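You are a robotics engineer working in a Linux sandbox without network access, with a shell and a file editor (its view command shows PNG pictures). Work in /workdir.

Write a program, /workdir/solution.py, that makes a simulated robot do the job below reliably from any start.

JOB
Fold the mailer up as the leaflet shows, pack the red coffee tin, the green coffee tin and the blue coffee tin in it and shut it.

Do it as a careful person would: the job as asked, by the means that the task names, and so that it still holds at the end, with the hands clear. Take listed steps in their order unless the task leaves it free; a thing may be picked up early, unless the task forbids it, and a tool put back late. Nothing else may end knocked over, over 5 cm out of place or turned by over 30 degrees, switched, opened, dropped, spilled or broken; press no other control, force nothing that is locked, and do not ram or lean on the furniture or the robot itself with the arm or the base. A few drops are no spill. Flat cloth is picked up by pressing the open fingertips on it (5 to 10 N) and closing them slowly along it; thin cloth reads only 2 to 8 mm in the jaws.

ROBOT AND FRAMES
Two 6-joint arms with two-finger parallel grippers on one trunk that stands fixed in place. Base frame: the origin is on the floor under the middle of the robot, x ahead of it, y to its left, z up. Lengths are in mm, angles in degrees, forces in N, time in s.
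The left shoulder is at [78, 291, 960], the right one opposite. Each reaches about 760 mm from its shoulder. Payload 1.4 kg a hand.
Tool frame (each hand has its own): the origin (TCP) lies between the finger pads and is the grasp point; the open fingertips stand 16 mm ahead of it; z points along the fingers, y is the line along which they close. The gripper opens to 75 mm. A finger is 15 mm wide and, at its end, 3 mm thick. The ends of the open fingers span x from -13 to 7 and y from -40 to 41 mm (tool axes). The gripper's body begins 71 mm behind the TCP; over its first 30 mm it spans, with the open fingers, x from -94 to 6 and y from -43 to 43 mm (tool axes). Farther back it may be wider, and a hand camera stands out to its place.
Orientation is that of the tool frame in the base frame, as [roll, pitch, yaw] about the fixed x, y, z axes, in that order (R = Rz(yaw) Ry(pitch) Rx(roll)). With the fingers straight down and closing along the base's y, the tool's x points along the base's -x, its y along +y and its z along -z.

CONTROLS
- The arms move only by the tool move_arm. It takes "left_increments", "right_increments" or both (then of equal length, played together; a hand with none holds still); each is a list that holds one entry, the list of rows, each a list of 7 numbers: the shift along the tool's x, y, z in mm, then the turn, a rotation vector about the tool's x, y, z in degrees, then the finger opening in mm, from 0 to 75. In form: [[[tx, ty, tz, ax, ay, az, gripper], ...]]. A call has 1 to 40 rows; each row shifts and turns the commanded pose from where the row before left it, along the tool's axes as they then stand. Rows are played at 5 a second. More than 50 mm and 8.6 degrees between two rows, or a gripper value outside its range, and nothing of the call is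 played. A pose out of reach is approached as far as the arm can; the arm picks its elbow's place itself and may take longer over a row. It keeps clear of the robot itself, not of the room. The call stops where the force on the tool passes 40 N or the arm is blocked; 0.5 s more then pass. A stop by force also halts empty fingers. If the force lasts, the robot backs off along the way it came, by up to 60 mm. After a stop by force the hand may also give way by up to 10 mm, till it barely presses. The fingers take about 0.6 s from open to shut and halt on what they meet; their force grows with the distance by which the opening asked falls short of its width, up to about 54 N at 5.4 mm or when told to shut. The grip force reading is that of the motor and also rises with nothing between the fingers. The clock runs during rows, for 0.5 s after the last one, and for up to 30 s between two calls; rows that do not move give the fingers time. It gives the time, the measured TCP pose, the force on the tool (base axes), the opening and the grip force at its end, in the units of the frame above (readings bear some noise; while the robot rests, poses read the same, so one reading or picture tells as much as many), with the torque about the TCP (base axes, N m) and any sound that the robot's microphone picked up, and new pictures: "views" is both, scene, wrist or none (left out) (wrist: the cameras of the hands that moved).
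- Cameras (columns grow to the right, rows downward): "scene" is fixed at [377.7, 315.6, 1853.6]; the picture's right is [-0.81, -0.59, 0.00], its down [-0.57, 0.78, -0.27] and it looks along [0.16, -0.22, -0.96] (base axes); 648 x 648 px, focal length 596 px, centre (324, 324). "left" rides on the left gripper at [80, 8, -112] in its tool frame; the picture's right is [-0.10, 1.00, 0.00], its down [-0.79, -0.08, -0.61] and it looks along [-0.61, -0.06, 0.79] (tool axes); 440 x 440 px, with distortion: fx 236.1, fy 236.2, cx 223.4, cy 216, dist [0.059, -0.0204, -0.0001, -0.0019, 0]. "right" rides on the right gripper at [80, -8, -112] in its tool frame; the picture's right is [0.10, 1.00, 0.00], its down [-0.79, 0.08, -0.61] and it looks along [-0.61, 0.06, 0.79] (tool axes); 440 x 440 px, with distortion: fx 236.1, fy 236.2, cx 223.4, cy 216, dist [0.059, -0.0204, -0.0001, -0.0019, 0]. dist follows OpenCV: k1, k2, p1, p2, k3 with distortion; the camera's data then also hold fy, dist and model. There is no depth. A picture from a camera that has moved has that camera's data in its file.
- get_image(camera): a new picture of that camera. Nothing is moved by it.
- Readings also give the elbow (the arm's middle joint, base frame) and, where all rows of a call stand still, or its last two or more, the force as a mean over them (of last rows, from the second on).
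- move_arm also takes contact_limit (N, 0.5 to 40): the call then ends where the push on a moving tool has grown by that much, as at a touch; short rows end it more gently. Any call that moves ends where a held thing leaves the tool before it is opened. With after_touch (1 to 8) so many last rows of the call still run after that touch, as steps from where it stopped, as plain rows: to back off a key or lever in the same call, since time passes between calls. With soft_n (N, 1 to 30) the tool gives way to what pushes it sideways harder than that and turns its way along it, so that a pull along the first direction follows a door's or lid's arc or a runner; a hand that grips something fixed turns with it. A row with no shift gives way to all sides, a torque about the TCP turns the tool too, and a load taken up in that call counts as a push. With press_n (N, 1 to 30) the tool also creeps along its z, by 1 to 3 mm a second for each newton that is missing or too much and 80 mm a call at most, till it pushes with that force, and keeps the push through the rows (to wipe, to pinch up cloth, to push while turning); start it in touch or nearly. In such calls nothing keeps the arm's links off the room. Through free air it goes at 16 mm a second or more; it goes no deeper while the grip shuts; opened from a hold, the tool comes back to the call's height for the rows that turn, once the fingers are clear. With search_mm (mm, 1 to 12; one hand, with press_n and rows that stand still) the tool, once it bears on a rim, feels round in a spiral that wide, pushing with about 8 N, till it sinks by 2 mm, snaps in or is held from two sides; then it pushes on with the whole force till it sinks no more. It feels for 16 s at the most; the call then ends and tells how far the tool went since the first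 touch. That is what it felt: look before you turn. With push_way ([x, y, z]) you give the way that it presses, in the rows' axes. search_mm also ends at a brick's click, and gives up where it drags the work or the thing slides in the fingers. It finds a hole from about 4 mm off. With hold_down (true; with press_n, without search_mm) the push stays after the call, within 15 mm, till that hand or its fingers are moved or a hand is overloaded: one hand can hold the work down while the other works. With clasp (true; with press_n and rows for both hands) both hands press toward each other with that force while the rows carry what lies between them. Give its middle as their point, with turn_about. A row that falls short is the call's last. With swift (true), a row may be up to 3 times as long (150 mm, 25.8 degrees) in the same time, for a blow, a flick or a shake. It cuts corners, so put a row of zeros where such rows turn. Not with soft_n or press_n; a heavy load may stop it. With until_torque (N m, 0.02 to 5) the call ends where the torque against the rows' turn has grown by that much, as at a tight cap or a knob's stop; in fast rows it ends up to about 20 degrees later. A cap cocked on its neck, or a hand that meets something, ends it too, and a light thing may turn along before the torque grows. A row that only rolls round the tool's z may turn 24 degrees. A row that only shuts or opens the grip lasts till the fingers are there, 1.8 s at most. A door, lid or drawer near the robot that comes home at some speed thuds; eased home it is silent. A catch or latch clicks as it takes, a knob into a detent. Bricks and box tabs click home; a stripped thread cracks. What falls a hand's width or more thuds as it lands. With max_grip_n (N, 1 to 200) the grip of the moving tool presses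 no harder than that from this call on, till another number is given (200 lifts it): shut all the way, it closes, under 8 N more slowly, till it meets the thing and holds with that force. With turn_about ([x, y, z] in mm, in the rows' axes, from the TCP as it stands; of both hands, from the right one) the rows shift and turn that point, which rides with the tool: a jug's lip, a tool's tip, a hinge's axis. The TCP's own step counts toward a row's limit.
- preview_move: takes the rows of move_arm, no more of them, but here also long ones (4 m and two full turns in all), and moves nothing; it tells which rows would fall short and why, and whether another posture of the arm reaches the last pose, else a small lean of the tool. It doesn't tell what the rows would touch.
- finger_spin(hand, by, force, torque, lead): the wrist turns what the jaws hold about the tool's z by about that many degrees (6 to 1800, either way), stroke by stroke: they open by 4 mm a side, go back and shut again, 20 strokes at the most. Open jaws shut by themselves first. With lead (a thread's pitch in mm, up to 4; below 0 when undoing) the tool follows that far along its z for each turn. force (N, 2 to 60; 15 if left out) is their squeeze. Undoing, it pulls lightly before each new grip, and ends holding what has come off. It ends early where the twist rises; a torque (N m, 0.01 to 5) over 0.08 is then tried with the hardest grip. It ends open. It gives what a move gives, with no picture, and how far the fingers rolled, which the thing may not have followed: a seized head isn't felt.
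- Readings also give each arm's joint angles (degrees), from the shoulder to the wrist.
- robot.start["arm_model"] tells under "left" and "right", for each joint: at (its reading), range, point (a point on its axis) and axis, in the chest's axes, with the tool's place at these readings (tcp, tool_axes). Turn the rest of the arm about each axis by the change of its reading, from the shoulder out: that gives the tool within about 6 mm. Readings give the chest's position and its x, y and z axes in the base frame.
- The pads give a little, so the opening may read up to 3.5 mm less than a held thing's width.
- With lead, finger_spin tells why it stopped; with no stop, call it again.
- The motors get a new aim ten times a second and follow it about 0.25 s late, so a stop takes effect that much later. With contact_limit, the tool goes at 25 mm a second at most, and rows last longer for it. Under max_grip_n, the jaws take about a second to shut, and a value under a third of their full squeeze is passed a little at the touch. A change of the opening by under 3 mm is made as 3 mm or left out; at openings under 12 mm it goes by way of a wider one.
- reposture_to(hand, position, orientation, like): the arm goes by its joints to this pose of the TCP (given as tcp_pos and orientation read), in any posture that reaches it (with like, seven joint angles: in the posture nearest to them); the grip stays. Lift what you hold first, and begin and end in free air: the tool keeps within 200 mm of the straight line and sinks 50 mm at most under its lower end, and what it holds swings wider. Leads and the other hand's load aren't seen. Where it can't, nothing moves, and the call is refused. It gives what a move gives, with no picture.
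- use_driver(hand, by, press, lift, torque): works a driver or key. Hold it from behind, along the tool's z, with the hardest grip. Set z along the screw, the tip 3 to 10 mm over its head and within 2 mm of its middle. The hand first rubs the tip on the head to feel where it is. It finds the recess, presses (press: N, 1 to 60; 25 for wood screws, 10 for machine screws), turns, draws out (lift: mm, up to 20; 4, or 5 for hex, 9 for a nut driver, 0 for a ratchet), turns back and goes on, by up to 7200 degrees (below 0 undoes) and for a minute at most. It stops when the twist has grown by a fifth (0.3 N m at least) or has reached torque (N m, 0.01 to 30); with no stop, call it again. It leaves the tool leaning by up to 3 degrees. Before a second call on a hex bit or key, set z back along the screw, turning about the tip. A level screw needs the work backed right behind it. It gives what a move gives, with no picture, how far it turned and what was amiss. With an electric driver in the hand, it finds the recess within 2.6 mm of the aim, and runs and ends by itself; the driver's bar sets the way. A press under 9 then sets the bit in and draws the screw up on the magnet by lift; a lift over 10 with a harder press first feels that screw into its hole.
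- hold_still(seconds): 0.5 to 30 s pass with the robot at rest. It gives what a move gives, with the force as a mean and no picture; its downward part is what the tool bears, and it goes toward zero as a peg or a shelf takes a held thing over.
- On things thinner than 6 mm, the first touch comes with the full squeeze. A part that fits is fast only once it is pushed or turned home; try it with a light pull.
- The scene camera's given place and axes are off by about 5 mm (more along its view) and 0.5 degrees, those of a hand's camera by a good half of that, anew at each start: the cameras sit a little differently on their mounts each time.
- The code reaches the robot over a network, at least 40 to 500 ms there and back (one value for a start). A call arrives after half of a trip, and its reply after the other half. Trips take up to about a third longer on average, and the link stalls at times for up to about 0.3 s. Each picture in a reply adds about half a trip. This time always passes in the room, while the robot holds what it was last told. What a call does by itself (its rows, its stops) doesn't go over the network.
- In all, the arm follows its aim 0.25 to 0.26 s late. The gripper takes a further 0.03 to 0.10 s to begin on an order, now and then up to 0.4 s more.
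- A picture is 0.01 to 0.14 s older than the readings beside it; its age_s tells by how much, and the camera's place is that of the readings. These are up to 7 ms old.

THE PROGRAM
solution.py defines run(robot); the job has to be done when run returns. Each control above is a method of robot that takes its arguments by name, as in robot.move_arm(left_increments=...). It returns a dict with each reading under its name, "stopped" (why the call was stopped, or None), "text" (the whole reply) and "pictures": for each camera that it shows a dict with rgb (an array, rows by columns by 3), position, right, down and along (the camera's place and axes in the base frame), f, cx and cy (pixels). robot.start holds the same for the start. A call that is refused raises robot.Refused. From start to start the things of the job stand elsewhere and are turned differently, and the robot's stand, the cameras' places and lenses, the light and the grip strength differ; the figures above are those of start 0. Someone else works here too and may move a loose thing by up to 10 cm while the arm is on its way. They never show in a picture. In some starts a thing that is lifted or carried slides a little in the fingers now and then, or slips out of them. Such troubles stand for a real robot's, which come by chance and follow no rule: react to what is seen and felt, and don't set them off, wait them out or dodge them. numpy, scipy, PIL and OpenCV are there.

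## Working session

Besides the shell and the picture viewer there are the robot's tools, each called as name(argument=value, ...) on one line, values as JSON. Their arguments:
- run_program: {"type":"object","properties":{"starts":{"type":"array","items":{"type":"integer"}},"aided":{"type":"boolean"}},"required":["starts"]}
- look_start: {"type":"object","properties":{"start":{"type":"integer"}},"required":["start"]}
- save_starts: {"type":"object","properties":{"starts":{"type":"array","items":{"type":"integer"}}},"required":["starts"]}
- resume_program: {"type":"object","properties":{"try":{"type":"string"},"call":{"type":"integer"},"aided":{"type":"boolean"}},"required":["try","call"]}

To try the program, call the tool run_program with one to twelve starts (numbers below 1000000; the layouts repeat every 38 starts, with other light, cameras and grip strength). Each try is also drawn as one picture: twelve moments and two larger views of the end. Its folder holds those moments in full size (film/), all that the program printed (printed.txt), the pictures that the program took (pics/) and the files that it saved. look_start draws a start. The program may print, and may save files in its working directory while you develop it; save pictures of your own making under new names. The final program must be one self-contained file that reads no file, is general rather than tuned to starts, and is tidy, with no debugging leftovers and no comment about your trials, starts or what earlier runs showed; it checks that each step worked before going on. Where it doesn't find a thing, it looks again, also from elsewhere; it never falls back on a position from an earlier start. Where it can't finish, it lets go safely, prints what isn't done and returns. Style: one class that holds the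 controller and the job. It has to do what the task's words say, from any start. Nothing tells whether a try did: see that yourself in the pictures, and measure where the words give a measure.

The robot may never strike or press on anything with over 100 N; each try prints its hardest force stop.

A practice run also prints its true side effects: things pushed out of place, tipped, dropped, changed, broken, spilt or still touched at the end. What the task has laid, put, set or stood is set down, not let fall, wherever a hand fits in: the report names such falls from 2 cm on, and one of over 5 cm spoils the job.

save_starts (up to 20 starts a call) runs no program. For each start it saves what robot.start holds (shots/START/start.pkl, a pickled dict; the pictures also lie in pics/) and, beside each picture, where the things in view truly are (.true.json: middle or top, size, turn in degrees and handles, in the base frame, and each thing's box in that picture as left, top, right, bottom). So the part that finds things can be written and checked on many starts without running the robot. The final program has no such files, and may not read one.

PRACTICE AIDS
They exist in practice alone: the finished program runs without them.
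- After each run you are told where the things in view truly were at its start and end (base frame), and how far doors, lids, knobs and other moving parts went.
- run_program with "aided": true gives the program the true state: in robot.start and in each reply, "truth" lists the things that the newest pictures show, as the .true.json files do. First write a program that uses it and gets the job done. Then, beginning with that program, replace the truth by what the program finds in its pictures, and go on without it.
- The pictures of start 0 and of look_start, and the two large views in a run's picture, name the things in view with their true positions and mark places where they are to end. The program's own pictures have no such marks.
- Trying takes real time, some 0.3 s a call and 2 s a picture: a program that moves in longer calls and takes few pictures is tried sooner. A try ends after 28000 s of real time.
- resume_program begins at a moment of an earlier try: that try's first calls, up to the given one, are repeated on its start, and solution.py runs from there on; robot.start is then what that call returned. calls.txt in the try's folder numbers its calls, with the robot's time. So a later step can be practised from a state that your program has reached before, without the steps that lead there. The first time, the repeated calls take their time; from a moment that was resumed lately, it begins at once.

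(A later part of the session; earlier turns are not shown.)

```bash
cd /workdir; cat w/flat.py; cat w/mock.py; cat solution.py | tail -80
```

```text
import numpy as np, cv2
from scipy.spatial.transform import Rotation as Rot
from scipy.optimize import least_squares
from scipy import ndimage as ndi
HALF=[(10,-128.7),(105,-128.7),(108,-127),(143,-124.5),(166,-112),(166,-69),(171.4,-66),(171.4,-62.5),(238,-60),(238,60),(171.4,62.5),(171.4,66),(166,69),(166,112),(143,124.5),(108,127),(99,130.5),(112,137),(130,153),(143,172),(150,188),(150,232),(97,251),(97,256.5),(92,256.5),(92,295),(86,308),(73,313.5)]
OUT=np.array(HALF+[(-u,v) for u,v in HALF[::-1]],float)
CRE=[((-95,-66.5),(95,-66.5)),((-95,66.5),(95,66.5)),((-90,129.5),(90,129.5)),((-85,256.5),(85,256.5))]
SLOT=[]
for s in(1,-1):
    CRE+=[((s*108.3,-18),(s*108.3,18)),((s*105,-122),(s*105,-74)),((s*105,74),(s*105,122)),((s*97.2,138),(s*97.2,248)),((s*174.8,-56),(s*174.8,56))]
    SLOT+=[((s*101.3,24),(s*101.3,47)),((s*101.3,-47),(s*101.3,-24)),((s*113,67.3),(s*160,67.3)),((s*113,-67.3),(s*160,-67.3))]
def samples(step=10):
    P=[];N=[];K=[]
    segs=[(OUT[i],OUT[(i+1)%len(OUT)],0) for i in range(len(OUT))]+[(a,b,1) for a,b in CRE]+[(a,b,2) for a,b in SLOT]
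    for a,b,k in segs:
        a=np.array(a,float);b=np.array(b,float);L=np.linalg.norm(b-a)
        if L<18.5 : continue
        n=int(round(L/step)); t=(b-a)/L
        for i in range(n): P.append(a+(b-a)*(i+.5)/n);N.append([t[1],-t[0]]);K.append(k)
    return np.array(P),np.array(N),np.array(K)
SP,SN,SK=samples()
def camT(pic):
    T=np.eye(4); R=np.column_stack([pic['right'],pic['down'],pic['along']]); u,_,v=np.linalg.svd(R); T[:3,:3]=u@v; T[:3,3]=pic['position']; return T
def project(pic,C,P):
    c=(P-C[:3,3])@C[:3,:3]; z=np.maximum(c[...,2],1)
    x=np.clip(c[...,0]/z,-1.5,1.5); y=np.clip(c[...,1]/z,-1.5,1.5)
    if 'dist' in pic:
        k1,k2,p1,p2,k3=pic['dist']; r2=x*x+y*y; rr=np.minimum(r2,2); g=1+k1*rr+k2*rr*rr+k3*rr**3
        x,y=x*g+2*p1*x*y+p2*(r2+2*x*x),y*g+p1*(r2+2*y*y)+2*p2*x*y
    return np.stack([pic['f']*x+pic['cx']-.5,pic.get('fy',pic['f'])*y+pic['cy']-.5],-1)
def feats(pic):
    im=cv2.GaussianBlur(pic['rgb'].astype(np.float32),(0,0),0.6)+4
    lum=np.log(im.sum(2)); sat=np.log(im[...,0]/im[...,2])
    ok=(cv2.GaussianBlur(sat,(0,0),1.2)>0.25)&(im.sum(2)>110)
    ok=cv2.morphologyEx(ok.astype(np.uint8),cv2.MORPH_CLOSE,np.ones((7,7),np.uint8))
    ok=cv2.erode(ok,np.ones((5,5),np.uint8),borderValue=0)
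    return np.dstack([lum,sat,ok.astype(np.float32)])
def P3(p,z=3.): return np.concatenate([p,np.full(p.shape[:-1]+(1,),z)],-1)
def sample(F,q):
    sh=q.shape[:-1]; q=q.reshape(sh[0],-1,2).astype(np.float32)
    return cv2.remap(F,q[...,0],q[...,1],cv2.INTER_LINEAR,borderValue=0).reshape(*sh,-1)
def scores(pic,F,C,rng):
    d=np.arange(-rng-8,rng+8.01,0.5); t=np.arange(-4,4.1,1.)
    TT=np.stack([-SN[:,1],SN[:,0]],1)
    G=SP[:,None,None]+SN[:,None,None]*d[None,:,None,None]+TT[:,None,None]*t[None,None,:,None]
    V=sample(F,project(pic,C,P3(G))); ok=V[...,2].min(2)>.99; lum=V[...,0].mean(2); sat=V[...,1].mean(2)
    e=ndi.gaussian_filter1d(sat,3,1,order=1)*7.5/0.12
    r=ndi.gaussian_filter1d(lum,5,1,order=2)*25/0.03
    r2=ndi.gaussian_filter1d(lum,3,1,order=2)*9/0.06
    S=np.where(SK[:,None]==0,e,np.where(SK[:,None]==1,r,r2))
    S=np.where(ndi.minimum_filter1d(ok,21,1),S,0)
    return d[16:-16],S[:,16:-16]
def delta(x):
    T=np.eye(4);T[:3,:3]=Rot.from_rotvec(np.radians(x[3:])).as_matrix();T[:3,3]=x[:3];return T
def coarse(pic,F,C,rng=50,arng=8):
    s=2.; U,V=np.meshgrid(np.arange(-250-rng,250+rng+1,s),np.arange(-140-rng,325+rng+1,s))
    I=sample(F,project(pic,C,P3(np.stack([U,V],-1)))); ok=cv2.erode((I[...,2]>.99).astype(np.uint8),np.ones((7,7),np.uint8))
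    gx=ndi.gaussian_filter(I[...,1],1,order=(0,1))*ok*2.5/.12; gy=ndi.gaussian_filter(I[...,1],1,order=(1,0))*ok*2.5/.12
    rx=ndi.gaussian_filter(I[...,0],(2,1.3),order=(0,2))*ok*1.7/.03; ry=ndi.gaussian_filter(I[...,0],(1.3,2),order=(2,0))*ok*1.7/.03
    M=[ndi.gaussian_filter(np.clip(a,-1,1),1).astype(np.float32) for a in(gx,gy)]+[ndi.gaussian_filter(np.clip(a,0,1),1).astype(np.float32) for a in(rx,ry)]
    best=(-1e9,)
    for a in np.arange(-arng,arng+.1,1.):
        c,sn=np.cos(np.radians(a)),np.sin(np.radians(a)); R=np.array([[c,-sn],[sn,c]]); p=SP@R.T; n=SN@R.T
        ix=np.clip(np.round((p[:,0]+250)/s).astype(int),0,250); iy=np.clip(np.round((p[:,1]+140)/s).astype(int),0,232)
        tot=0
        for m,w in zip(M,[n[:,0]*(SK==0),n[:,1]*(SK==0),n[:,0]**2*(SK>0),n[:,1]**2*(SK>0)]):
            t=np.zeros((233,251),np.float32); np.add.at(t,(iy,ix),w); tot=tot+cv2.matchTemplate(m,t,cv2.TM_CCORR)
        j,i=np.unravel_index(tot.argmax(),tot.shape)
        if tot.max()>best[0]: best=(tot.max(),i*s-rng,j*s-rng,a)
    return np.linalg.inv(delta([best[1],best[2],0,0,0,best[3]]))@C,best
def fit(pic,C0,sig=(30,30,30,8,8,8),do_coarse=True):
    """C0: camera in the blank's frame (z=0 table)."""
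    F=feats(pic); C=C0;b=None
    if do_coarse: C,b=coarse(pic,F,C0)
    for rng in(14,10,7,5,3,3):
        d,S=scores(pic,F,C,rng); W=np.clip(S,0,1.5)*np.exp(-.5*(d/rng)**2)+1e-3*S
        j=W.argmax(1); i=np.arange(len(j)); w=np.clip(S[i,j],0,1); use=(w>.3)&(j>0)&(j<len(d)-1)
        j=np.clip(j,1,len(d)-2); a,m,c=S[i,j-1],S[i,j],S[i,j+1]; off=d[j]+0.5*np.clip(.5*(a-c)/np.minimum(a-2*m+c,-1e-6),-2,2)
        q=project(pic,C,P3(SP+SN*off[:,None]))[use]; TT=np.stack([-SN[:,1],SN[:,0]],1)
        t=(project(pic,C,P3(SP+TT))-project(pic,C,P3(SP)))[use]; n=np.stack([t[:,1],-t[:,0]],1)/np.linalg.norm(t,axis=1)[:,None]
        P=P3(SP[use]); ww=w[use]
        D=np.linalg.inv(C0)@C; x0=np.r_[D[:3,3],np.degrees(Rot.from_matrix(D[:3,:3]).as_rotvec())]
        def res(x): return np.r_[((project(pic,C0@delta(x),P)-q)*n).sum(1)*ww,x/np.array(sig)]
        r=least_squares(res,x0,loss='cauchy',f_scale=max(.7,rng/4)); C=C0@delta(r.x)
    e=r.fun[:-6]/ww
    return C,dict(n=use.sum(),inl=(abs(e)<1).sum(),rms=np.sqrt(np.mean(np.minimum(e*e,4))),b=b,off=off,use=use,cov=np.linalg.inv(r.jac.T@r.jac))
def blankT(c,yaw): return delta([c[0],c[1],740,0,0,yaw])
def draw(pic,C,s=2):
    im=cv2.resize(pic['rgb'][:,:,::-1],None,fx=s,fy=s,interpolation=cv2.INTER_CUBIC)
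    for p in project(pic,C,P3(SP)): cv2.circle(im,tuple(int(v) for v in (p+.5)*s),1,(255,0,0),-1)
    return im
"""Offline stand-in: perfect tracking, no physics. usage: mock.py start"""
import sys,pickle,os,importlib.util,numpy as np
from scipy.spatial.transform import Rotation as Rot
class Mock:
    class Refused(Exception): pass
    def __init__(s,st):
        s.start=st; s.st=dict(st); s.t=0
    def move_arm(s,**kw):
        s.st=dict(s.st)
        for h in('left','right'):
            if h+'_increments' not in kw: continue
            p=np.array(s.st[h+'_tcp_pos']); R=Rot.from_euler('xyz',s.st[h+'_orientation'],degrees=True)
            rows=kw[h+'_increments'][0]; assert 1<=len(rows)<=40
            for r in rows:
                assert np.linalg.norm(r[:3])<=50 and np.linalg.norm(r[3:6])<=8.6 and 0<=r[6]<=75,r
                p=p+R.apply(r[:3]); R=R*Rot.from_rotvec(r[3:6],degrees=True)
            s.st[h+'_tcp_pos']=p; s.st[h+'_orientation']=R.as_euler('xyz',degrees=True); s.st[h+'_grip_width']=rows[-1][6]
        s.st['time_s']+=len(rows)*.2+.7
        return s.st
    def get_image(s,camera): return s.st
    def hold_still(s,seconds): return s.st
if __name__=='__main__':
    st=pickle.load(open(f'/workdir/shots/{sys.argv[1]}/start.pkl','rb'))
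    sp=importlib.util.spec_from_file_location('sol','/workdir/solution.py'); m=importlib.util.module_from_spec(sp); sp.loader.exec_module(m)
    os.makedirs('/tmp/mock',exist_ok=True); os.chdir('/tmp/mock'); r=Mock(st); m.run(r); print('mock time',round(r.st['time_s']))
        s.grip={h:float(np.clip(s.last[h+'_grip_width'],0,75)) for h in HANDS}
        s.log=[]; s.M=M; s.f=open('log.txt','w'); s.n=0
    def p(s,*a): print(*a,file=s.f,flush=True)
    def read(s,h): return T_of(s.last[h+'_tcp_pos'],Rot.from_euler('xyz',s.last[h+'_orientation'],degrees=True).as_matrix())
    def toM(s,h,T): return inv(s.M)@fk(h,ik(h,T)[0]+s.dq[h])
    def now(s,h): return s.toM(h,s.read(h))
    def aim(s,h): return s.toM(h,s.cmd[h])
    def go(s,tag='',step=30,ang=7,hold=0,joint=False,**kw):
        """left/right: pose or list of poses (or (pose,grip)) in the mailer frame"""
        tg={h:kw.pop(h) for h in HANDS if h in kw}
        tg={h:(v if isinstance(v,list) else [v]) for h,v in tg.items()}
        K=max(len(v) for v in tg.values()); rows={h:[] for h in tg}; cmds={h:[] for h in tg}
        for k in range(K):
            seg={}; n=1
            for h,v in tg.items():
                w=v[min(k,len(v)-1)]
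                if isinstance(w,tuple): w,s.grip[h]=w
                A=s.aim(h); w=A if w is None else w; seg[h]=(A,w); d=vec(inv(A)@w)
                n=max(n,np.linalg.norm(d[:3])/step,np.linalg.norm(d[3:])/ang)
            n=int(np.ceil(n*(1.25 if joint else 1)-1e-6))
            for h,(A,w) in seg.items():
                d=vec(inv(A)@w); qa,qb=ik(h,s.M@A)[0],ik(h,s.M@w)[0]; mm=99
                for i in range(1,n+1):
                    q=qa+(qb-qa)*i/n if joint else ik(h,s.M@A@delta(d*i/n))[0]
                    T=fk(h,q-s.dq[h]); mm=min(mm,margin(h,T),99 if joint else 516-ik(h,s.M@A@delta(d*i/n))[1])
                    rows[h].append([*map(float,vec(inv(s.cmd[h])@T)),float(s.grip[h])]); s.cmd[h]=T
                if mm<2: s.p('  !! margin',tag,h,k,round(mm,1),ik(h,T)[0]); print('margin',tag,h,k,round(mm,1),ik(h,T)[0])
        for h in tg: rows[h]+=[[0,0,0,0,0,0,float(s.grip[h])]]*hold
        N=len(rows[h]); views=kw.pop('views',None)
        for i in range(0,N,40):
            a={h+'_increments':[rows[h][i:i+40]] for h in tg}
            if views and i+40>=N: a['views']=views
            s.last=s.r.move_arm(**a,**kw); s.n+=1
            for l in s.last.get('text','').split('\n'):
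                if 'reach' in l or 'sound' in l or 'heard' in l or 'click' in l: s.p('  !!',tag,l[:250])
            if s.last['stopped']: break
        s.log.append((tag,dict(s.cmd),s.last))
        for h in tg:
            T=s.now(h); Rm=s.M[:3,:3].T
            s.p(s.n,tag,h[0],'tip',(T@[0,0,16,1])[:3],'err',(T-s.aim(h))[:3,3],'F',Rm@s.last.get(h+'_mean force',s.last[h+'_contact_force']),'w',s.last[h+'_grip_width'],s.last['stopped'] or '',s.last.get('sound',''))
        if s.last['stopped']:
            s.p(s.last['text']); print('stopped',tag)
            for h in tg: s.cmd[h]=s.read(h)
        if views: s.truth()
        return s.last
    def look(s,cam='scene'):
        r=s.r.get_image(camera=cam); s.n+=1; s.log.append(('img',dict(s.cmd),r)); s.truth(r); return r
    def truth(s,r=None):
        th=(r or s.last).get('truth') or []
        o=[]
        for t in th:
            if t['name']=='mailer':
                o.insert(0,f"M{t['centre']},{t['yaw']},tilt{t['tilt']}")
            elif 'now' in t: o.append(''.join(w[0] for w in t['name'].split()[1:]).upper()+('ing' if 'wing' in t['name'] else '')+f"={t['now']:.0f}")
        s.p("   truth"," ".join(sorted(x for x in o if not x.endswith(("=0","=-0")))))
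    def done(s): pickle.dump(s.log,open('log.pkl','wb'))
def MT(x,y,yaw): return delta([x,y,740,0,0,yaw])
def run(robot):
    b=B(robot,MT(351.6,65.8,-102),CAL[14])
    b.go('pre',right=(tip([400,50,200],axes([0,0,-1],[0,-1,0])),0))
    if hasattr(robot,'preview_move'):
      for xd in([-1,0,0],[0,-1,0],[0,1,0]):
        for z in(760,800,840,880):
            A=T_of([330,150,z],axes([0,0,-1],xd)); rows=[[*map(float,vec(inv(b.cmd['left'])@A)),75]]+[[*map(float,A[:3,:3].T@[-6,0,0]),0,0,0,75]]*39
            r=robot.preview_move(left_increments=[rows]); b.p(xd,z,r['text'][:330].replace('\n',' '))
    R0=axes([0,sn(2.5),-cs(2.5)],[-1,0,0])
    sy=np.sign(R0[1,1])
    def P(a,w,z,du=0): return tip([-35,-59,z],rot([-1,0,0],a)@R0,at=(2,sy*w/2,16))
    b.go('pre',left=(P(0,75,60),75),joint=True)
    b.go('down',left=P(0,75,8),step=15,hold=2)
    b.go('down',left=P(0,75,-14),step=5,hold=2)
    b.go('close',left=(P(0,69,-14),0),hold=6,max_grip_n=6,views='wrist')
    b.p(b.last['left_grasp_force'])
    for a in(12,18,24,30,36):
        b.go('rot%d'%a,left=P(a,69,-14),ang=6,views='both' if a in(12,18,24) else 'scene')
        b.p(b.last['left_grasp_force'])
    b.go('open',left=(P(36,69,-5),75),hold=4,views='scene')
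    b.go('off',left=[P(36,69,40)],hold=3,views='scene')
    b.go('wait',left=None,hold=30,views='scene')
    b.done()
```

View /workdir/start0/pics/000_scene.png

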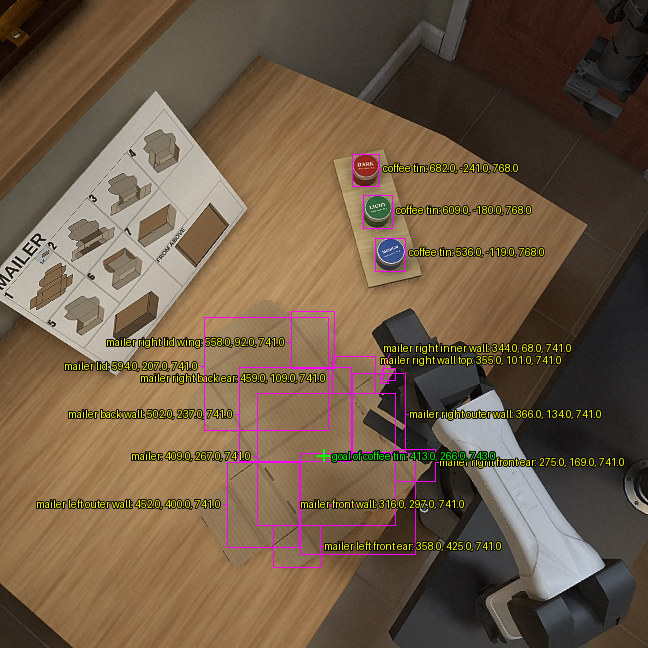

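View /workdir/w/leaf.png

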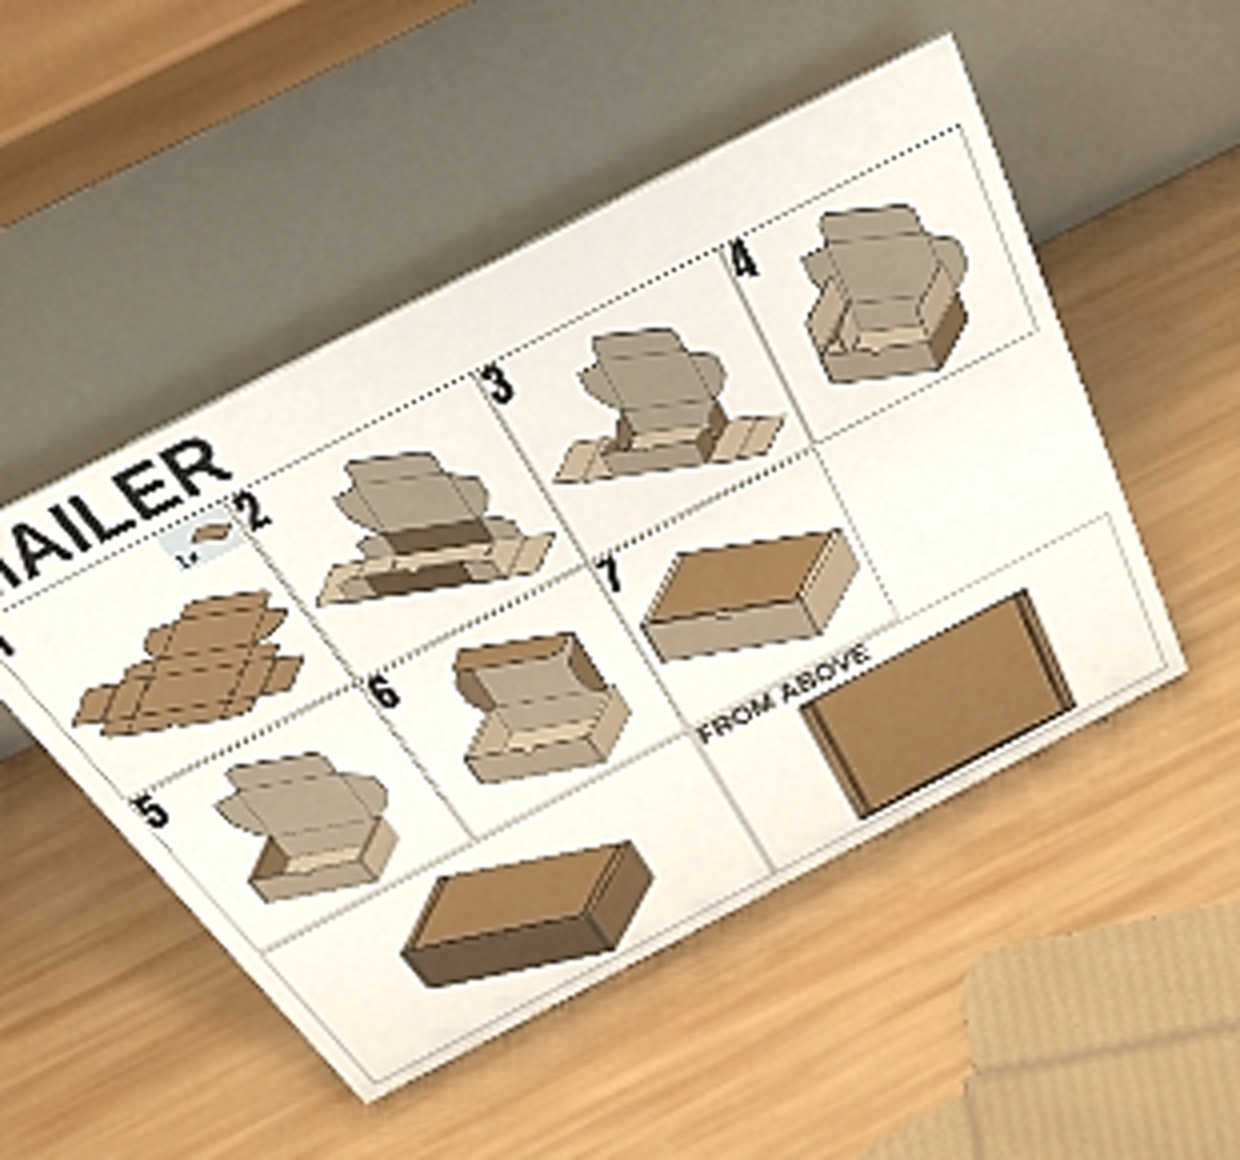

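```bash
cd /workdir; for d in 009 010 011 012 013; do echo == $d; cut -c1-170 runs/${d}_start14/log.txt | head -40; done; cat shots/14/pics/000_scene.true.json | head -c 3000
```

```text
== 009
1 pre l tip [-29.6  -1.1  63.2] err [ 0.4 -1.1  3.2] F [0.  0.8 1. ] w 0.0  
1 pre r tip [177.7  97.   60. ] err [1.7 2.  0. ] F [ 1.6 -2.9  0.3] w 0.0  
2 down l tip [-30.    1.3   7. ] err [-0.   1.3  2. ] F [ 0.8 -0.9  0.2] w 0.0  
2 down r tip [176.6  96.2   6.3] err [0.6 1.2 1.3] F [0.9 0.2 2.8] w 0.0  
3 down l tip [-30.   -0.4  -1.2] err [ 0.  -0.3  7.8] F [-0.9 -0.7 16.6] w 0.0  
3 down r tip [176.5  94.5  -1. ] err [ 0.6 -0.5  0.5] F [0.1 0.1 0.7] w 0.0  
4 in r tip [169.6  93.1  -1.7] err [27.7 -2.  -1.9] F [11.1  0.9  7. ] w 0.0  
5 lift r tip [134.5  93.2  29.1] err [ 3.2 -1.8 -1.8] F [-0.3  0.9 -1.2] w 0.0  
   truth M[353.0, 70.0, 741.0],-101.0,tilt0 RBE=2
6 lift r tip [118.4  94.9  45.5] err [ 0.8 -0.1 -1.5] F [ 0.8 -0.5 -0.1] w 0.0  
   truth M[353.0, 70.0, 741.0],-101.0,tilt0 RBE=2
7 off r tip [245.3   0.2  60.3] err [-1.7  0.3  0.4] F [-0.4  1.4 -0.6] w 0.0  
   truth M[353.0, 70.0, 741.0],-101.0,tilt0 RBE=2
8 down r tip [246.2   0.4   6.2] err [-0.8  0.4  1.2] F [ 1.1 -1.6  1.1] w 0.0  
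9 down r tip [247.6   0.2  -0.3] err [0.6 0.3 1.2] F [ 0.1 -0.8  1. ] w 0.0  
10 in r tip [235.9  -2.3  -1.2] err [28.8 -2.4 -1.4] F [12.   3.8 16.9] w 0.0  
11 lift r tip [172.    0.6  67.6] err [ 1.9  0.6 -2.3] F [ 1.  -0.4 -0.8] w 0.0  
   truth M[353.0, 76.0, 741.0],-102.0,tilt0 RBE=2 RIW=1 RWT=3
12 lift r tip [130.8  -0.5  83.6] err [ 0.8 -0.5 -1.4] F [ 2.4 -1.6 -0.2] w 0.0  
   truth M[353.0, 76.0, 741.0],-102.0,tilt0 RBE=2 RIW=1 RWT=3
13 off r tip [261.8   1.8  87. ] err [ 1.7  1.8 -3. ] F [-0.6  1.9 -0.7] w 0.0  
   truth M[353.0, 76.0, 741.0],-101.0,tilt0 RBE=2 RIW=1 RWT=3
== 010
1 pre l tip [-199.2   -3.1  200.4] err [ 0.8 -3.1  0.4] F [-0.3  0.9 -0.4] w 0.0  
1 pre r tip [137.5  93.7  58.7] err [0.6 1.7 0.2] F [ 2.3 -3.2  0.1] w 72.0  
2 down r tip [137.   93.6   7.5] err [0.1 1.6 1.1] F [ 0.1 -0.3  1. ] w 72.0  
3 down r tip [137.3  92.6  -0.6] err [0.3 0.5 3.9] F [-1.1  1.4  8. ] w 72.0  
   truth M[353.0, 66.0, 741.0],-102.0,tilt0
4 close r tip [137.1  91.8  -0.5] err [ 3.4 -0.1  3.9] F [ 4.2 -1.4  6.2] w 64.5  
   truth M[353.0, 67.0, 742.0],-102.0,tilt0 RBE=1
time_s: 9.2
left_tcp_pos: [390.8, 260.6, 959.5]
left_orientation: [-178.5, 0.0, 167.5]
left_contact_force: [0.5, 0.0, 0.1]
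left_mean force: [0.62, -0.08, -0.26]
left_torque: [0.05, -0.01, 0.04]
left_grip_width: 0.0
left_grasp_force: 43.1
left_joint angles: [6.8, 23.6, 0.0, 80.7, 75.9, 88.5, -5.7]
left_elbow: [185.0, 285.1, 1202.0]
right_tcp_pos: [415.4, -78.4, 758.1]
right_orientation: [176.2, 1.2, 170.1]
right_contact_force: [-2.8, -2.7, 6.5]
right_mean force: [-2.23, -3.84, 6.18]
right_torque: [0.16, -0.05, -0.07]
right_grip_width: 64.5
right_grasp_force: 4.2
right_joint angles: [27.4, 50.2, 0.0, 84.6, 41.9, 87.7, 37.3]
right_elbow: [258.0, -197.7, 1129.0]
right joints allow a turn about the tool's z of: [80.0, -160.0]
chest position: [-0.2, 0.1, 960.0]
chest axes: [[1.0, 0.0, 0.0001], [0.0, 1.0, 0.0], [-0.0001, 0.0, 1.0]]
5 rot5 r tip [137.   91.6   2.3] err [ 3.3 -0.3  3.9] F [ 4.1 -0.5  7.7] w 61.2  
   truth M[353.0, 68.0, 742.0],-102.0,tilt0 RBE=5
6 rot15 r tip [134.6  91.2   6.8] err [ 1.7 -0.8  2.7] F [1.1 1.6 4.9] w 44.2  
   truth M[353.0, 68.0, 742.0],-102.0,tilt0
  !! margin rot30 right 0 -15.2 [ 36.   82.6  22.7  93.1 -17.6  49.6]
7 rot30 r tip [121.1 100.3   4.9] err [-7.9  7.7 -6.7] F [ 5.3 -4.5  0.4] w 0.0  
   truth M[358.0, 70.0, 742.0],-100.0,tilt0
  !! margin rot45 right 0 -60.6 [ 39.2  89.6  14.9 108.2 -24.8  57.6]
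8 rot45 r tip [128.6  92.1   4.8] err [-29.4  29.9 -12.2] F [ 3.2 -3.2  0.4] w 0.0  
   truth M[358.0, 70.0, 742.0],-100.0,tilt0
  !! margin rot60 right 0 -96.3 [ 41.6  93.8  14.9 120.1 -30.   66.8]
== 011
1 pre r tip [401.1  47.9 200.6] err [ 1.1 -2.1  0.6] F [-0.5 -1.   0.4] w 0.0  
2 pre l tip [135.6 -86.1  57.7] err [ 0.6 -0.1 -0.7] F [ 0.7  1.4 -0.1] w 72.0  
3 down l tip [135.  -85.2   7.4] err [-0.   0.8  1. ] F [-0.7 -0.9  0.8] w 72.0  
4 down l tip [135.9 -86.8  -0.4] err [ 0.8 -0.6 11.2] F [-2.7 -1.  10.3] w 71.8  
   truth M[353.0, 66.0, 741.0],-102.0,tilt0
5 close l tip [136.5 -86.5  -0.5] err [ 2.9 -0.3 11. ] F [ 2.9  2.5 10.6] w 65.0  
   truth M[353.0, 65.0, 742.0],-102.0,tilt0
6 rot5 l tip [135.2 -85.7   2.4] err [ 1.7  0.4 10.9] F [ 2.9  3.3 13.6] w 65.0  
   truth M[353.0, 65.0, 742.0],-102.0,tilt0 RFE=5
7 rot10 l tip [135.2 -86.2   5.4] err [ 1.8 -0.1 10.9] F [ 2.1  1.9 13. ] w 64.8  
   truth M[353.0, 65.0, 742.0],-102.0,tilt0 RFE=11
8 rot15 l tip [133.8 -86.9   6.9] err [ 0.9 -0.8  9.4] F [-1.3  0.7 12.3] w 51.0  
   truth M[353.0, 65.0, 742.0],-102.0,tilt0
9 rot30 l tip [128.  -86.2   9.8] err [-1.6 -0.2  3.9] F [ 0.   1.3 -1. ] w 20.5  
   truth M[351.0, 62.0, 742.0],-101.0,tilt0
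10 rot45 l tip [122.8 -85.   19. ] err [-1.6  1.   5.7] F [-0.1  0.9  0. ] w 0.0  
   truth M[351.0, 62.0, 742.0],-101.0,tilt0
11 rot60 l tip [116.8 -85.   23.8] err [-0.7  1.   4.8] F [ 0.4 -0.8  0.9] w 0.0  
   truth M[351.0, 62.0, 742.0],-101.0,tilt0
12 open l tip [120.3 -85.1  36.9] err [ 2.4  1.  12.3] F [1.4 0.3 1.8] w 74.8  
   truth M[351.0, 62.0, 742.0],-101.0,tilt0
13 off l tip [117.8 -85.7 134. ] err [0.2 0.3 4.9] F [-0.   0.3 -1.2] w 75.0  
   truth M[351.0, 62.0, 742.0],-101.0,tilt0
14 wait l tip [118.  -85.5 134.3] err [0.4 0.6 5.2] F [ 0.1  0.2 -0.9] w 75.0  
   truth M[351.0, 62.0, 742.0],-101.0,tilt0
== 012
1 pre r tip [401.1  47.9 200.6] err [ 1.1 -2.1  0.6] F [-0.5 -1.   0.4] w 0.0  
2 pre l tip [134.9 -86.9  57.6] err [ 0.4 -0.9 -0.8] F [-3.  -2.1  0. ] w 75.0  
3 down l tip [135.1 -85.2   7.3] err [0.6 0.8 0.9] F [-0.2 -0.1  1.2] w 75.0  
4 down l tip [134.8 -86.7  -0.4] err [ 0.2 -0.6 23.2] F [-2.  -0.7 11. ] w 74.8  
5 close l tip [133.9 -85.5  -0.5] err [ 2.2  0.5 23. ] F [ 2.7  2.8 11.2] w 67.5  
   truth M[353.0, 65.0, 742.0],-102.0,tilt0
6.6
6 rot12 l tip [131.4 -86.8   5.5] err [ 0.3 -0.7 21.7] F [-2.8 -1.4 13.3] w 53.5  
   truth M[353.0, 65.0, 742.0],-102.0,tilt0
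0.1
7 rot18 l tip [128.1 -87.    7. ] err [-2.1 -1.  19.8] F [-0.3  2.7  7.9] w 38.5  
   truth M[352.0, 63.0, 742.0],-101.0,tilt0
0.0
8 rot24 l tip [127.4 -87.3   6.8] err [-1.6 -1.2 16.2] F [0.3 0.3 0.2] w 17.5  
   truth M[349.0, 60.0, 742.0],-101.0,tilt0
0.1
9 rot30 l tip [126.8 -86.9   8.2] err [-0.7 -0.8 14.4] F [ 1.1  1.2 -1.7] w 0.0  
   truth M[349.0, 60.0, 742.0],-101.0,tilt0
0.1
10 rot45 l tip [122.5 -84.8  17.4] err [ 0.1  1.2 16.1] F [ 0.3 -0.4  1.3] w 0.0  
   truth M[349.0, 60.0, 742.0],-101.0,tilt0
0.5
11 rot60 l tip [115.8 -85.2  24. ] err [ 0.3  0.7 17. ] F [-0.2  1.2 -1.1] w 0.0  
   truth M[349.0, 60.0, 742.0],-101.0,tilt0
0.2
12 open l tip [115.3 -84.7  40.9] err [-0.2  1.2 16.8] F [ 0.7  1.  -1.2] w 74.8  
   truth M[349.0, 60.0, 742.0],-101.0,tilt0
13 off l tip [115.7 -85.8 145.3] err [ 0.2  0.2 16.2] F [ 0.3  0.3 -1.3] w 74.8  
   truth M[349.0, 60.0, 742.0],-101.0,tilt0
14 wait l tip [115.8 -85.6 145.5] err [ 0.2  0.3 16.4] F [ 0.1  0.6 -0.9] w 74.8  
   truth M[349.0, 60.0, 742.0],-101.0,tilt0
== 013
1 pre r tip [400.2  48.2 200.4] err [ 0.2 -1.8  0.4] F [-0.3  0.   1. ] w 0.0  
[-1, 0, 0] 760 left hand would fall short: row 28, 29, 30, 31, 32, 33, 34, 35, 36, 37, 38, 39, 40 (row 28: the arm would meet the robot's body; short by 4.0 mm and 0.0 de
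[-1, 0, 0] 800 left hand would fall short: row 28, 29, 30, 31, 32, 33, 34, 35, 36, 37, 38, 39, 40 (row 28: the arm would meet the robot's body; short by 4.0 mm and 0.0 de
[-1, 0, 0] 840 left hand would fall short: row 28, 29, 30, 31, 32, 33, 34, 35, 36, 37, 38, 39, 40 (row 28: the arm would meet the robot's body; short by 4.0 mm and 0.0 de
[-1, 0, 0] 880 every row is in reach
[0, -1, 0] 760 left hand would fall short: row 14, 15, 16, 17, 18, 19, 20, 21, 22, 23, 24, 25, 26, 27, 28, 29, 30, 31, 32, 33, 34, 35, 36, 37, 38, 39, 40 (row 14: joint 6
[0, -1, 0] 800 left hand would fall short: row 14, 15, 16, 17, 18, 19, 20, 21, 22, 23, 24, 25, 26, 27, 28, 29, 30, 31, 32, 33, 34, 35, 36, 37, 38, 39, 40 (row 14: joint 6
[0, -1, 0] 840 left hand would fall short: row 14, 15, 16, 17, 18, 19, 20, 21, 22, 23, 24, 25, 26, 27, 28, 29, 30, 31, 32, 33, 34, 35, 36, 37, 38, 39, 40 (row 14: joint 6
[0, -1, 0] 880 left hand would fall short: row 14, 15, 16, 17, 18, 19, 20, 21, 22, 23, 24, 25, 26, 27, 28, 29, 30, 31, 32, 33, 34, 35, 36, 37, 38, 39, 40 (row 14: joint 6
[0, 1, 0] 760 left hand would fall short: row 19, 20, 21, 22, 23, 24, 25, 26, 27, 28, 29, 30, 31, 32, 33, 34, 35, 36, 37, 38, 39, 40 (row 19: the arm would meet the robot
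[0, 1, 0] 800 left hand would fall short: row 19, 20, 21, 22, 23, 24, 25, 26, 27, 28, 29, 30, 31, 32, 33, 34, 35, 36, 37, 38, 39, 40 (row 19: the arm would meet the robot
[0, 1, 0] 840 left hand would fall short: row 22, 23, 24, 25, 26, 27, 28, 29, 30, 31, 32, 33, 34, 35, 36, 37, 38, 39, 40 (row 22: the arm would meet the robot's body; sho
[0, 1, 0] 880 every row is in reach
2 pre l tip [-32.9 -96.6  58.3] err [ 0.1 -0.1 -0.1] F [ 1.5  2.2 -1.6] w 75.0  
3 down l tip [-33.4 -95.5   7.5] err [-0.4  1.   1.1] F [-0.1 -0.4  1.3] w 75.0  
4 down l tip [ -37.2 -100.6   -6.2] err [-3.9 -3.7  9.4] F [ 2.5  0.7 38.5] w 74.8  
5 close l tip [-34.6 -97.8  -1.9] err [-1.3 -4.1 13.7] F [ 4.3  1.6 17.2] w 71.8 stopped in row 2 (left hand): the force on the tool passed its limit at 45 N (the reading
time_s: 12.5
left_tcp_pos: [263.8, 115.9, 754.7]
left_orientation: [179.3, 0.4, 77.3]
left_contact_force: [0.7, -4.5, 17.2]
left_torque: [-0.01, 0.4, 0.03]
left_grip_width: 71.8
left_grasp_force: 0.0
left_joint angles: [49.6, 27.2, 0.0, 128.7, 23.2, 90.2, -53.1]
left_elbow: [150.9, 192.9, 1195.0]
right_tcp_pos: [321.9, -331.7, 954.8]
right_orientation: [179.3, 2.6, 169.9]
right_contact_force: [-1.4, 0.0, -0.2]
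right_torque: [0.05, 0.0, 0.02]
right_grip_width: 0.0
right_grasp_force: 44.2
right_joint angles: [-7.7, 5.6, 0.0, 104.1, 67.7, 89.4, 2.5]
right_elbow: [105.1, -306.0, 1223.0]
left joints allow a turn about the tool's z of: [10.0, -180.0]
chest position: [-0.2, -0.0, 960.0]
chest axes: [[1.0, 0.0, 0.0002], [0.0, 1.0, 0.0001], [-0.0002, -0.0001, 1.0]]
stops so far: 1, the hardest at 45 N
stopped in row 2 (left hand): the force on the tool passed its limit at 45 N (the readings are from after the stop); the commanded pose is now the measured one
   truth M[351.0, 66.0, 742.0],-102.0,tilt0
{"time_s": 0.0, "things": [{"name": "mailer", "centre": [353.0, 66.0, 741.0], "size": [216.0, 133.0, 3.0], "yaw": -102.0, "tilt": 0, "foot_top_z": [740.0, 743.0], "box": [278, 371, 397, 515]}, {"name": "coffee tin", "centre": [488.0, -280.0, 768.0], "size": [55.0, 55.0, 37.0], "yaw": 64.0, "tilt": 0, "foot_top_z": [750.0, 787.0], "box": [366, 228, 396, 262]}, {"name": "mailer inside", "top": [357.0, 65.0, 743.0], "size": [172.0, 106.0], "yaw": -102.0}, {"name": "coffee tin", "centre": [579.0, -307.0, 768.0], "size": [55.0, 55.0, 37.0], "yaw": 73.0, "tilt": 0, "foot_top_z": [750.0, 787.0], "box": [332, 196, 361, 230]}, {"name": "coffee tin", "centre": [670.0, -334.0, 768.0], "size": [55.0, 55.0, 37.0], "yaw": 82.0, "tilt": 0, "foot_top_z": [750.0, 787.0], "box": [300, 166, 328, 199]}, {"name": "mailer front wall", "centre": [258.0, 86.0, 741.0], "moves": "turns", "axis": [0.21, 0.98, 0.0], "pivot": [288.0, 79.0, 741.0], "now": 0.0, "shut_open": [90.0, 0.0], "box": [337, 433, 435, 542]}, {"name": "mailer right front ear", "centre": [231.0, -46.0, 741.0], "handles": [[229.0, -71.0, 741.0]], "moves": "turns", "axis": [-0.98, 0.21, 0.0], "pivot": [235.0, -17.0, 741.0], "now": -0.0, "shut_open":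 [90.0, 0.0]}, {"name": "mailer right outer wall", "centre": [324.0, -71.0, 741.0], "moves": "turns", "axis": [-0.98, 0.21, 0.0], "pivot": [331.0, -40.0, 741.0], "now": 0.0, "shut_open": [90.0, 0.0], "box": [363, 355, 377, 373]}, {"name": "mailer right wall top", "centre": [317.0, -106.0, 741.0], "moves": "turns", "axis": [-0.98, 0.21, 0.0], "pivot": [318.0, -102.0, 741.0], "now": 0.0, "shut_open": [90.0, 0.0]}, {"name": "mailer right inner wall", "centre": [310.0, -139.0, 741.0], "handles": [[305.0, -162.0, 741.0]], "moves": "turns", "axis": [-0.98, 0.21, 0.0], "pivot": [316.0, -109.0, 741.0], "now": 0.0, "shut_open": [90.0, 0.0]}, {"name": "mailer back wall", "centre": [449.0, 45.0, 741.0], "moves": "turns", "axis": [-0.21, -0.98, 0.0], "pivot": [418.0, 52.0, 741.0], "now": -0.0, "shut_open": [90.0, 0.0], "box": [254, 349, 361, 458]}, {"name": "mailer right back ear", "centre": [420.0, -86.0, 741.0], "handles": [[411.0, -110.0, 741.0]], "moves": "turns", "axis": [-0.98, 0.21, 0.0], "pivot": [428.0, -58.0, 741.0], "now": 0.0, "shut_open": [90.0, 0.0], "box": [337, 332, 381, 370]}, {"name": "mailer left front ear", "centre": [286.0, 217.0, 741.0], "handles": [[295.0, 241.0, 741.0]], "moves": "turns", "axis": [0.98, -0.21, 0.0], "pivot": [278.0, 189.0, 741.0], "now": -0.0, "shut_open": [90.0, 0.0], "box": [314, 515, 364, 563]}, {"name": "mailer left outer wall", "centre": [382.0, 202.0, 741.0], "moves": "turns", "axis": [0.98, -0.21, 0.0], "pivot": [376.0, 171.0, 741.0], "now": 0.0, "shut_open": [90.0, 0.0], "box": [251, 460, 336, 546]}, {"name": "mailer left wall top", "centre": [389.0, 237.0, 741.0], "moves": "turns", "axis": [0.98, -0.21, 0.0], "pivot": [389.0, 233.0, 741.0], "now": 0.0, "shut_open": [90.0, 0.0], "box": [251, 489, 308, 547]}, {"name": "mailer 
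```

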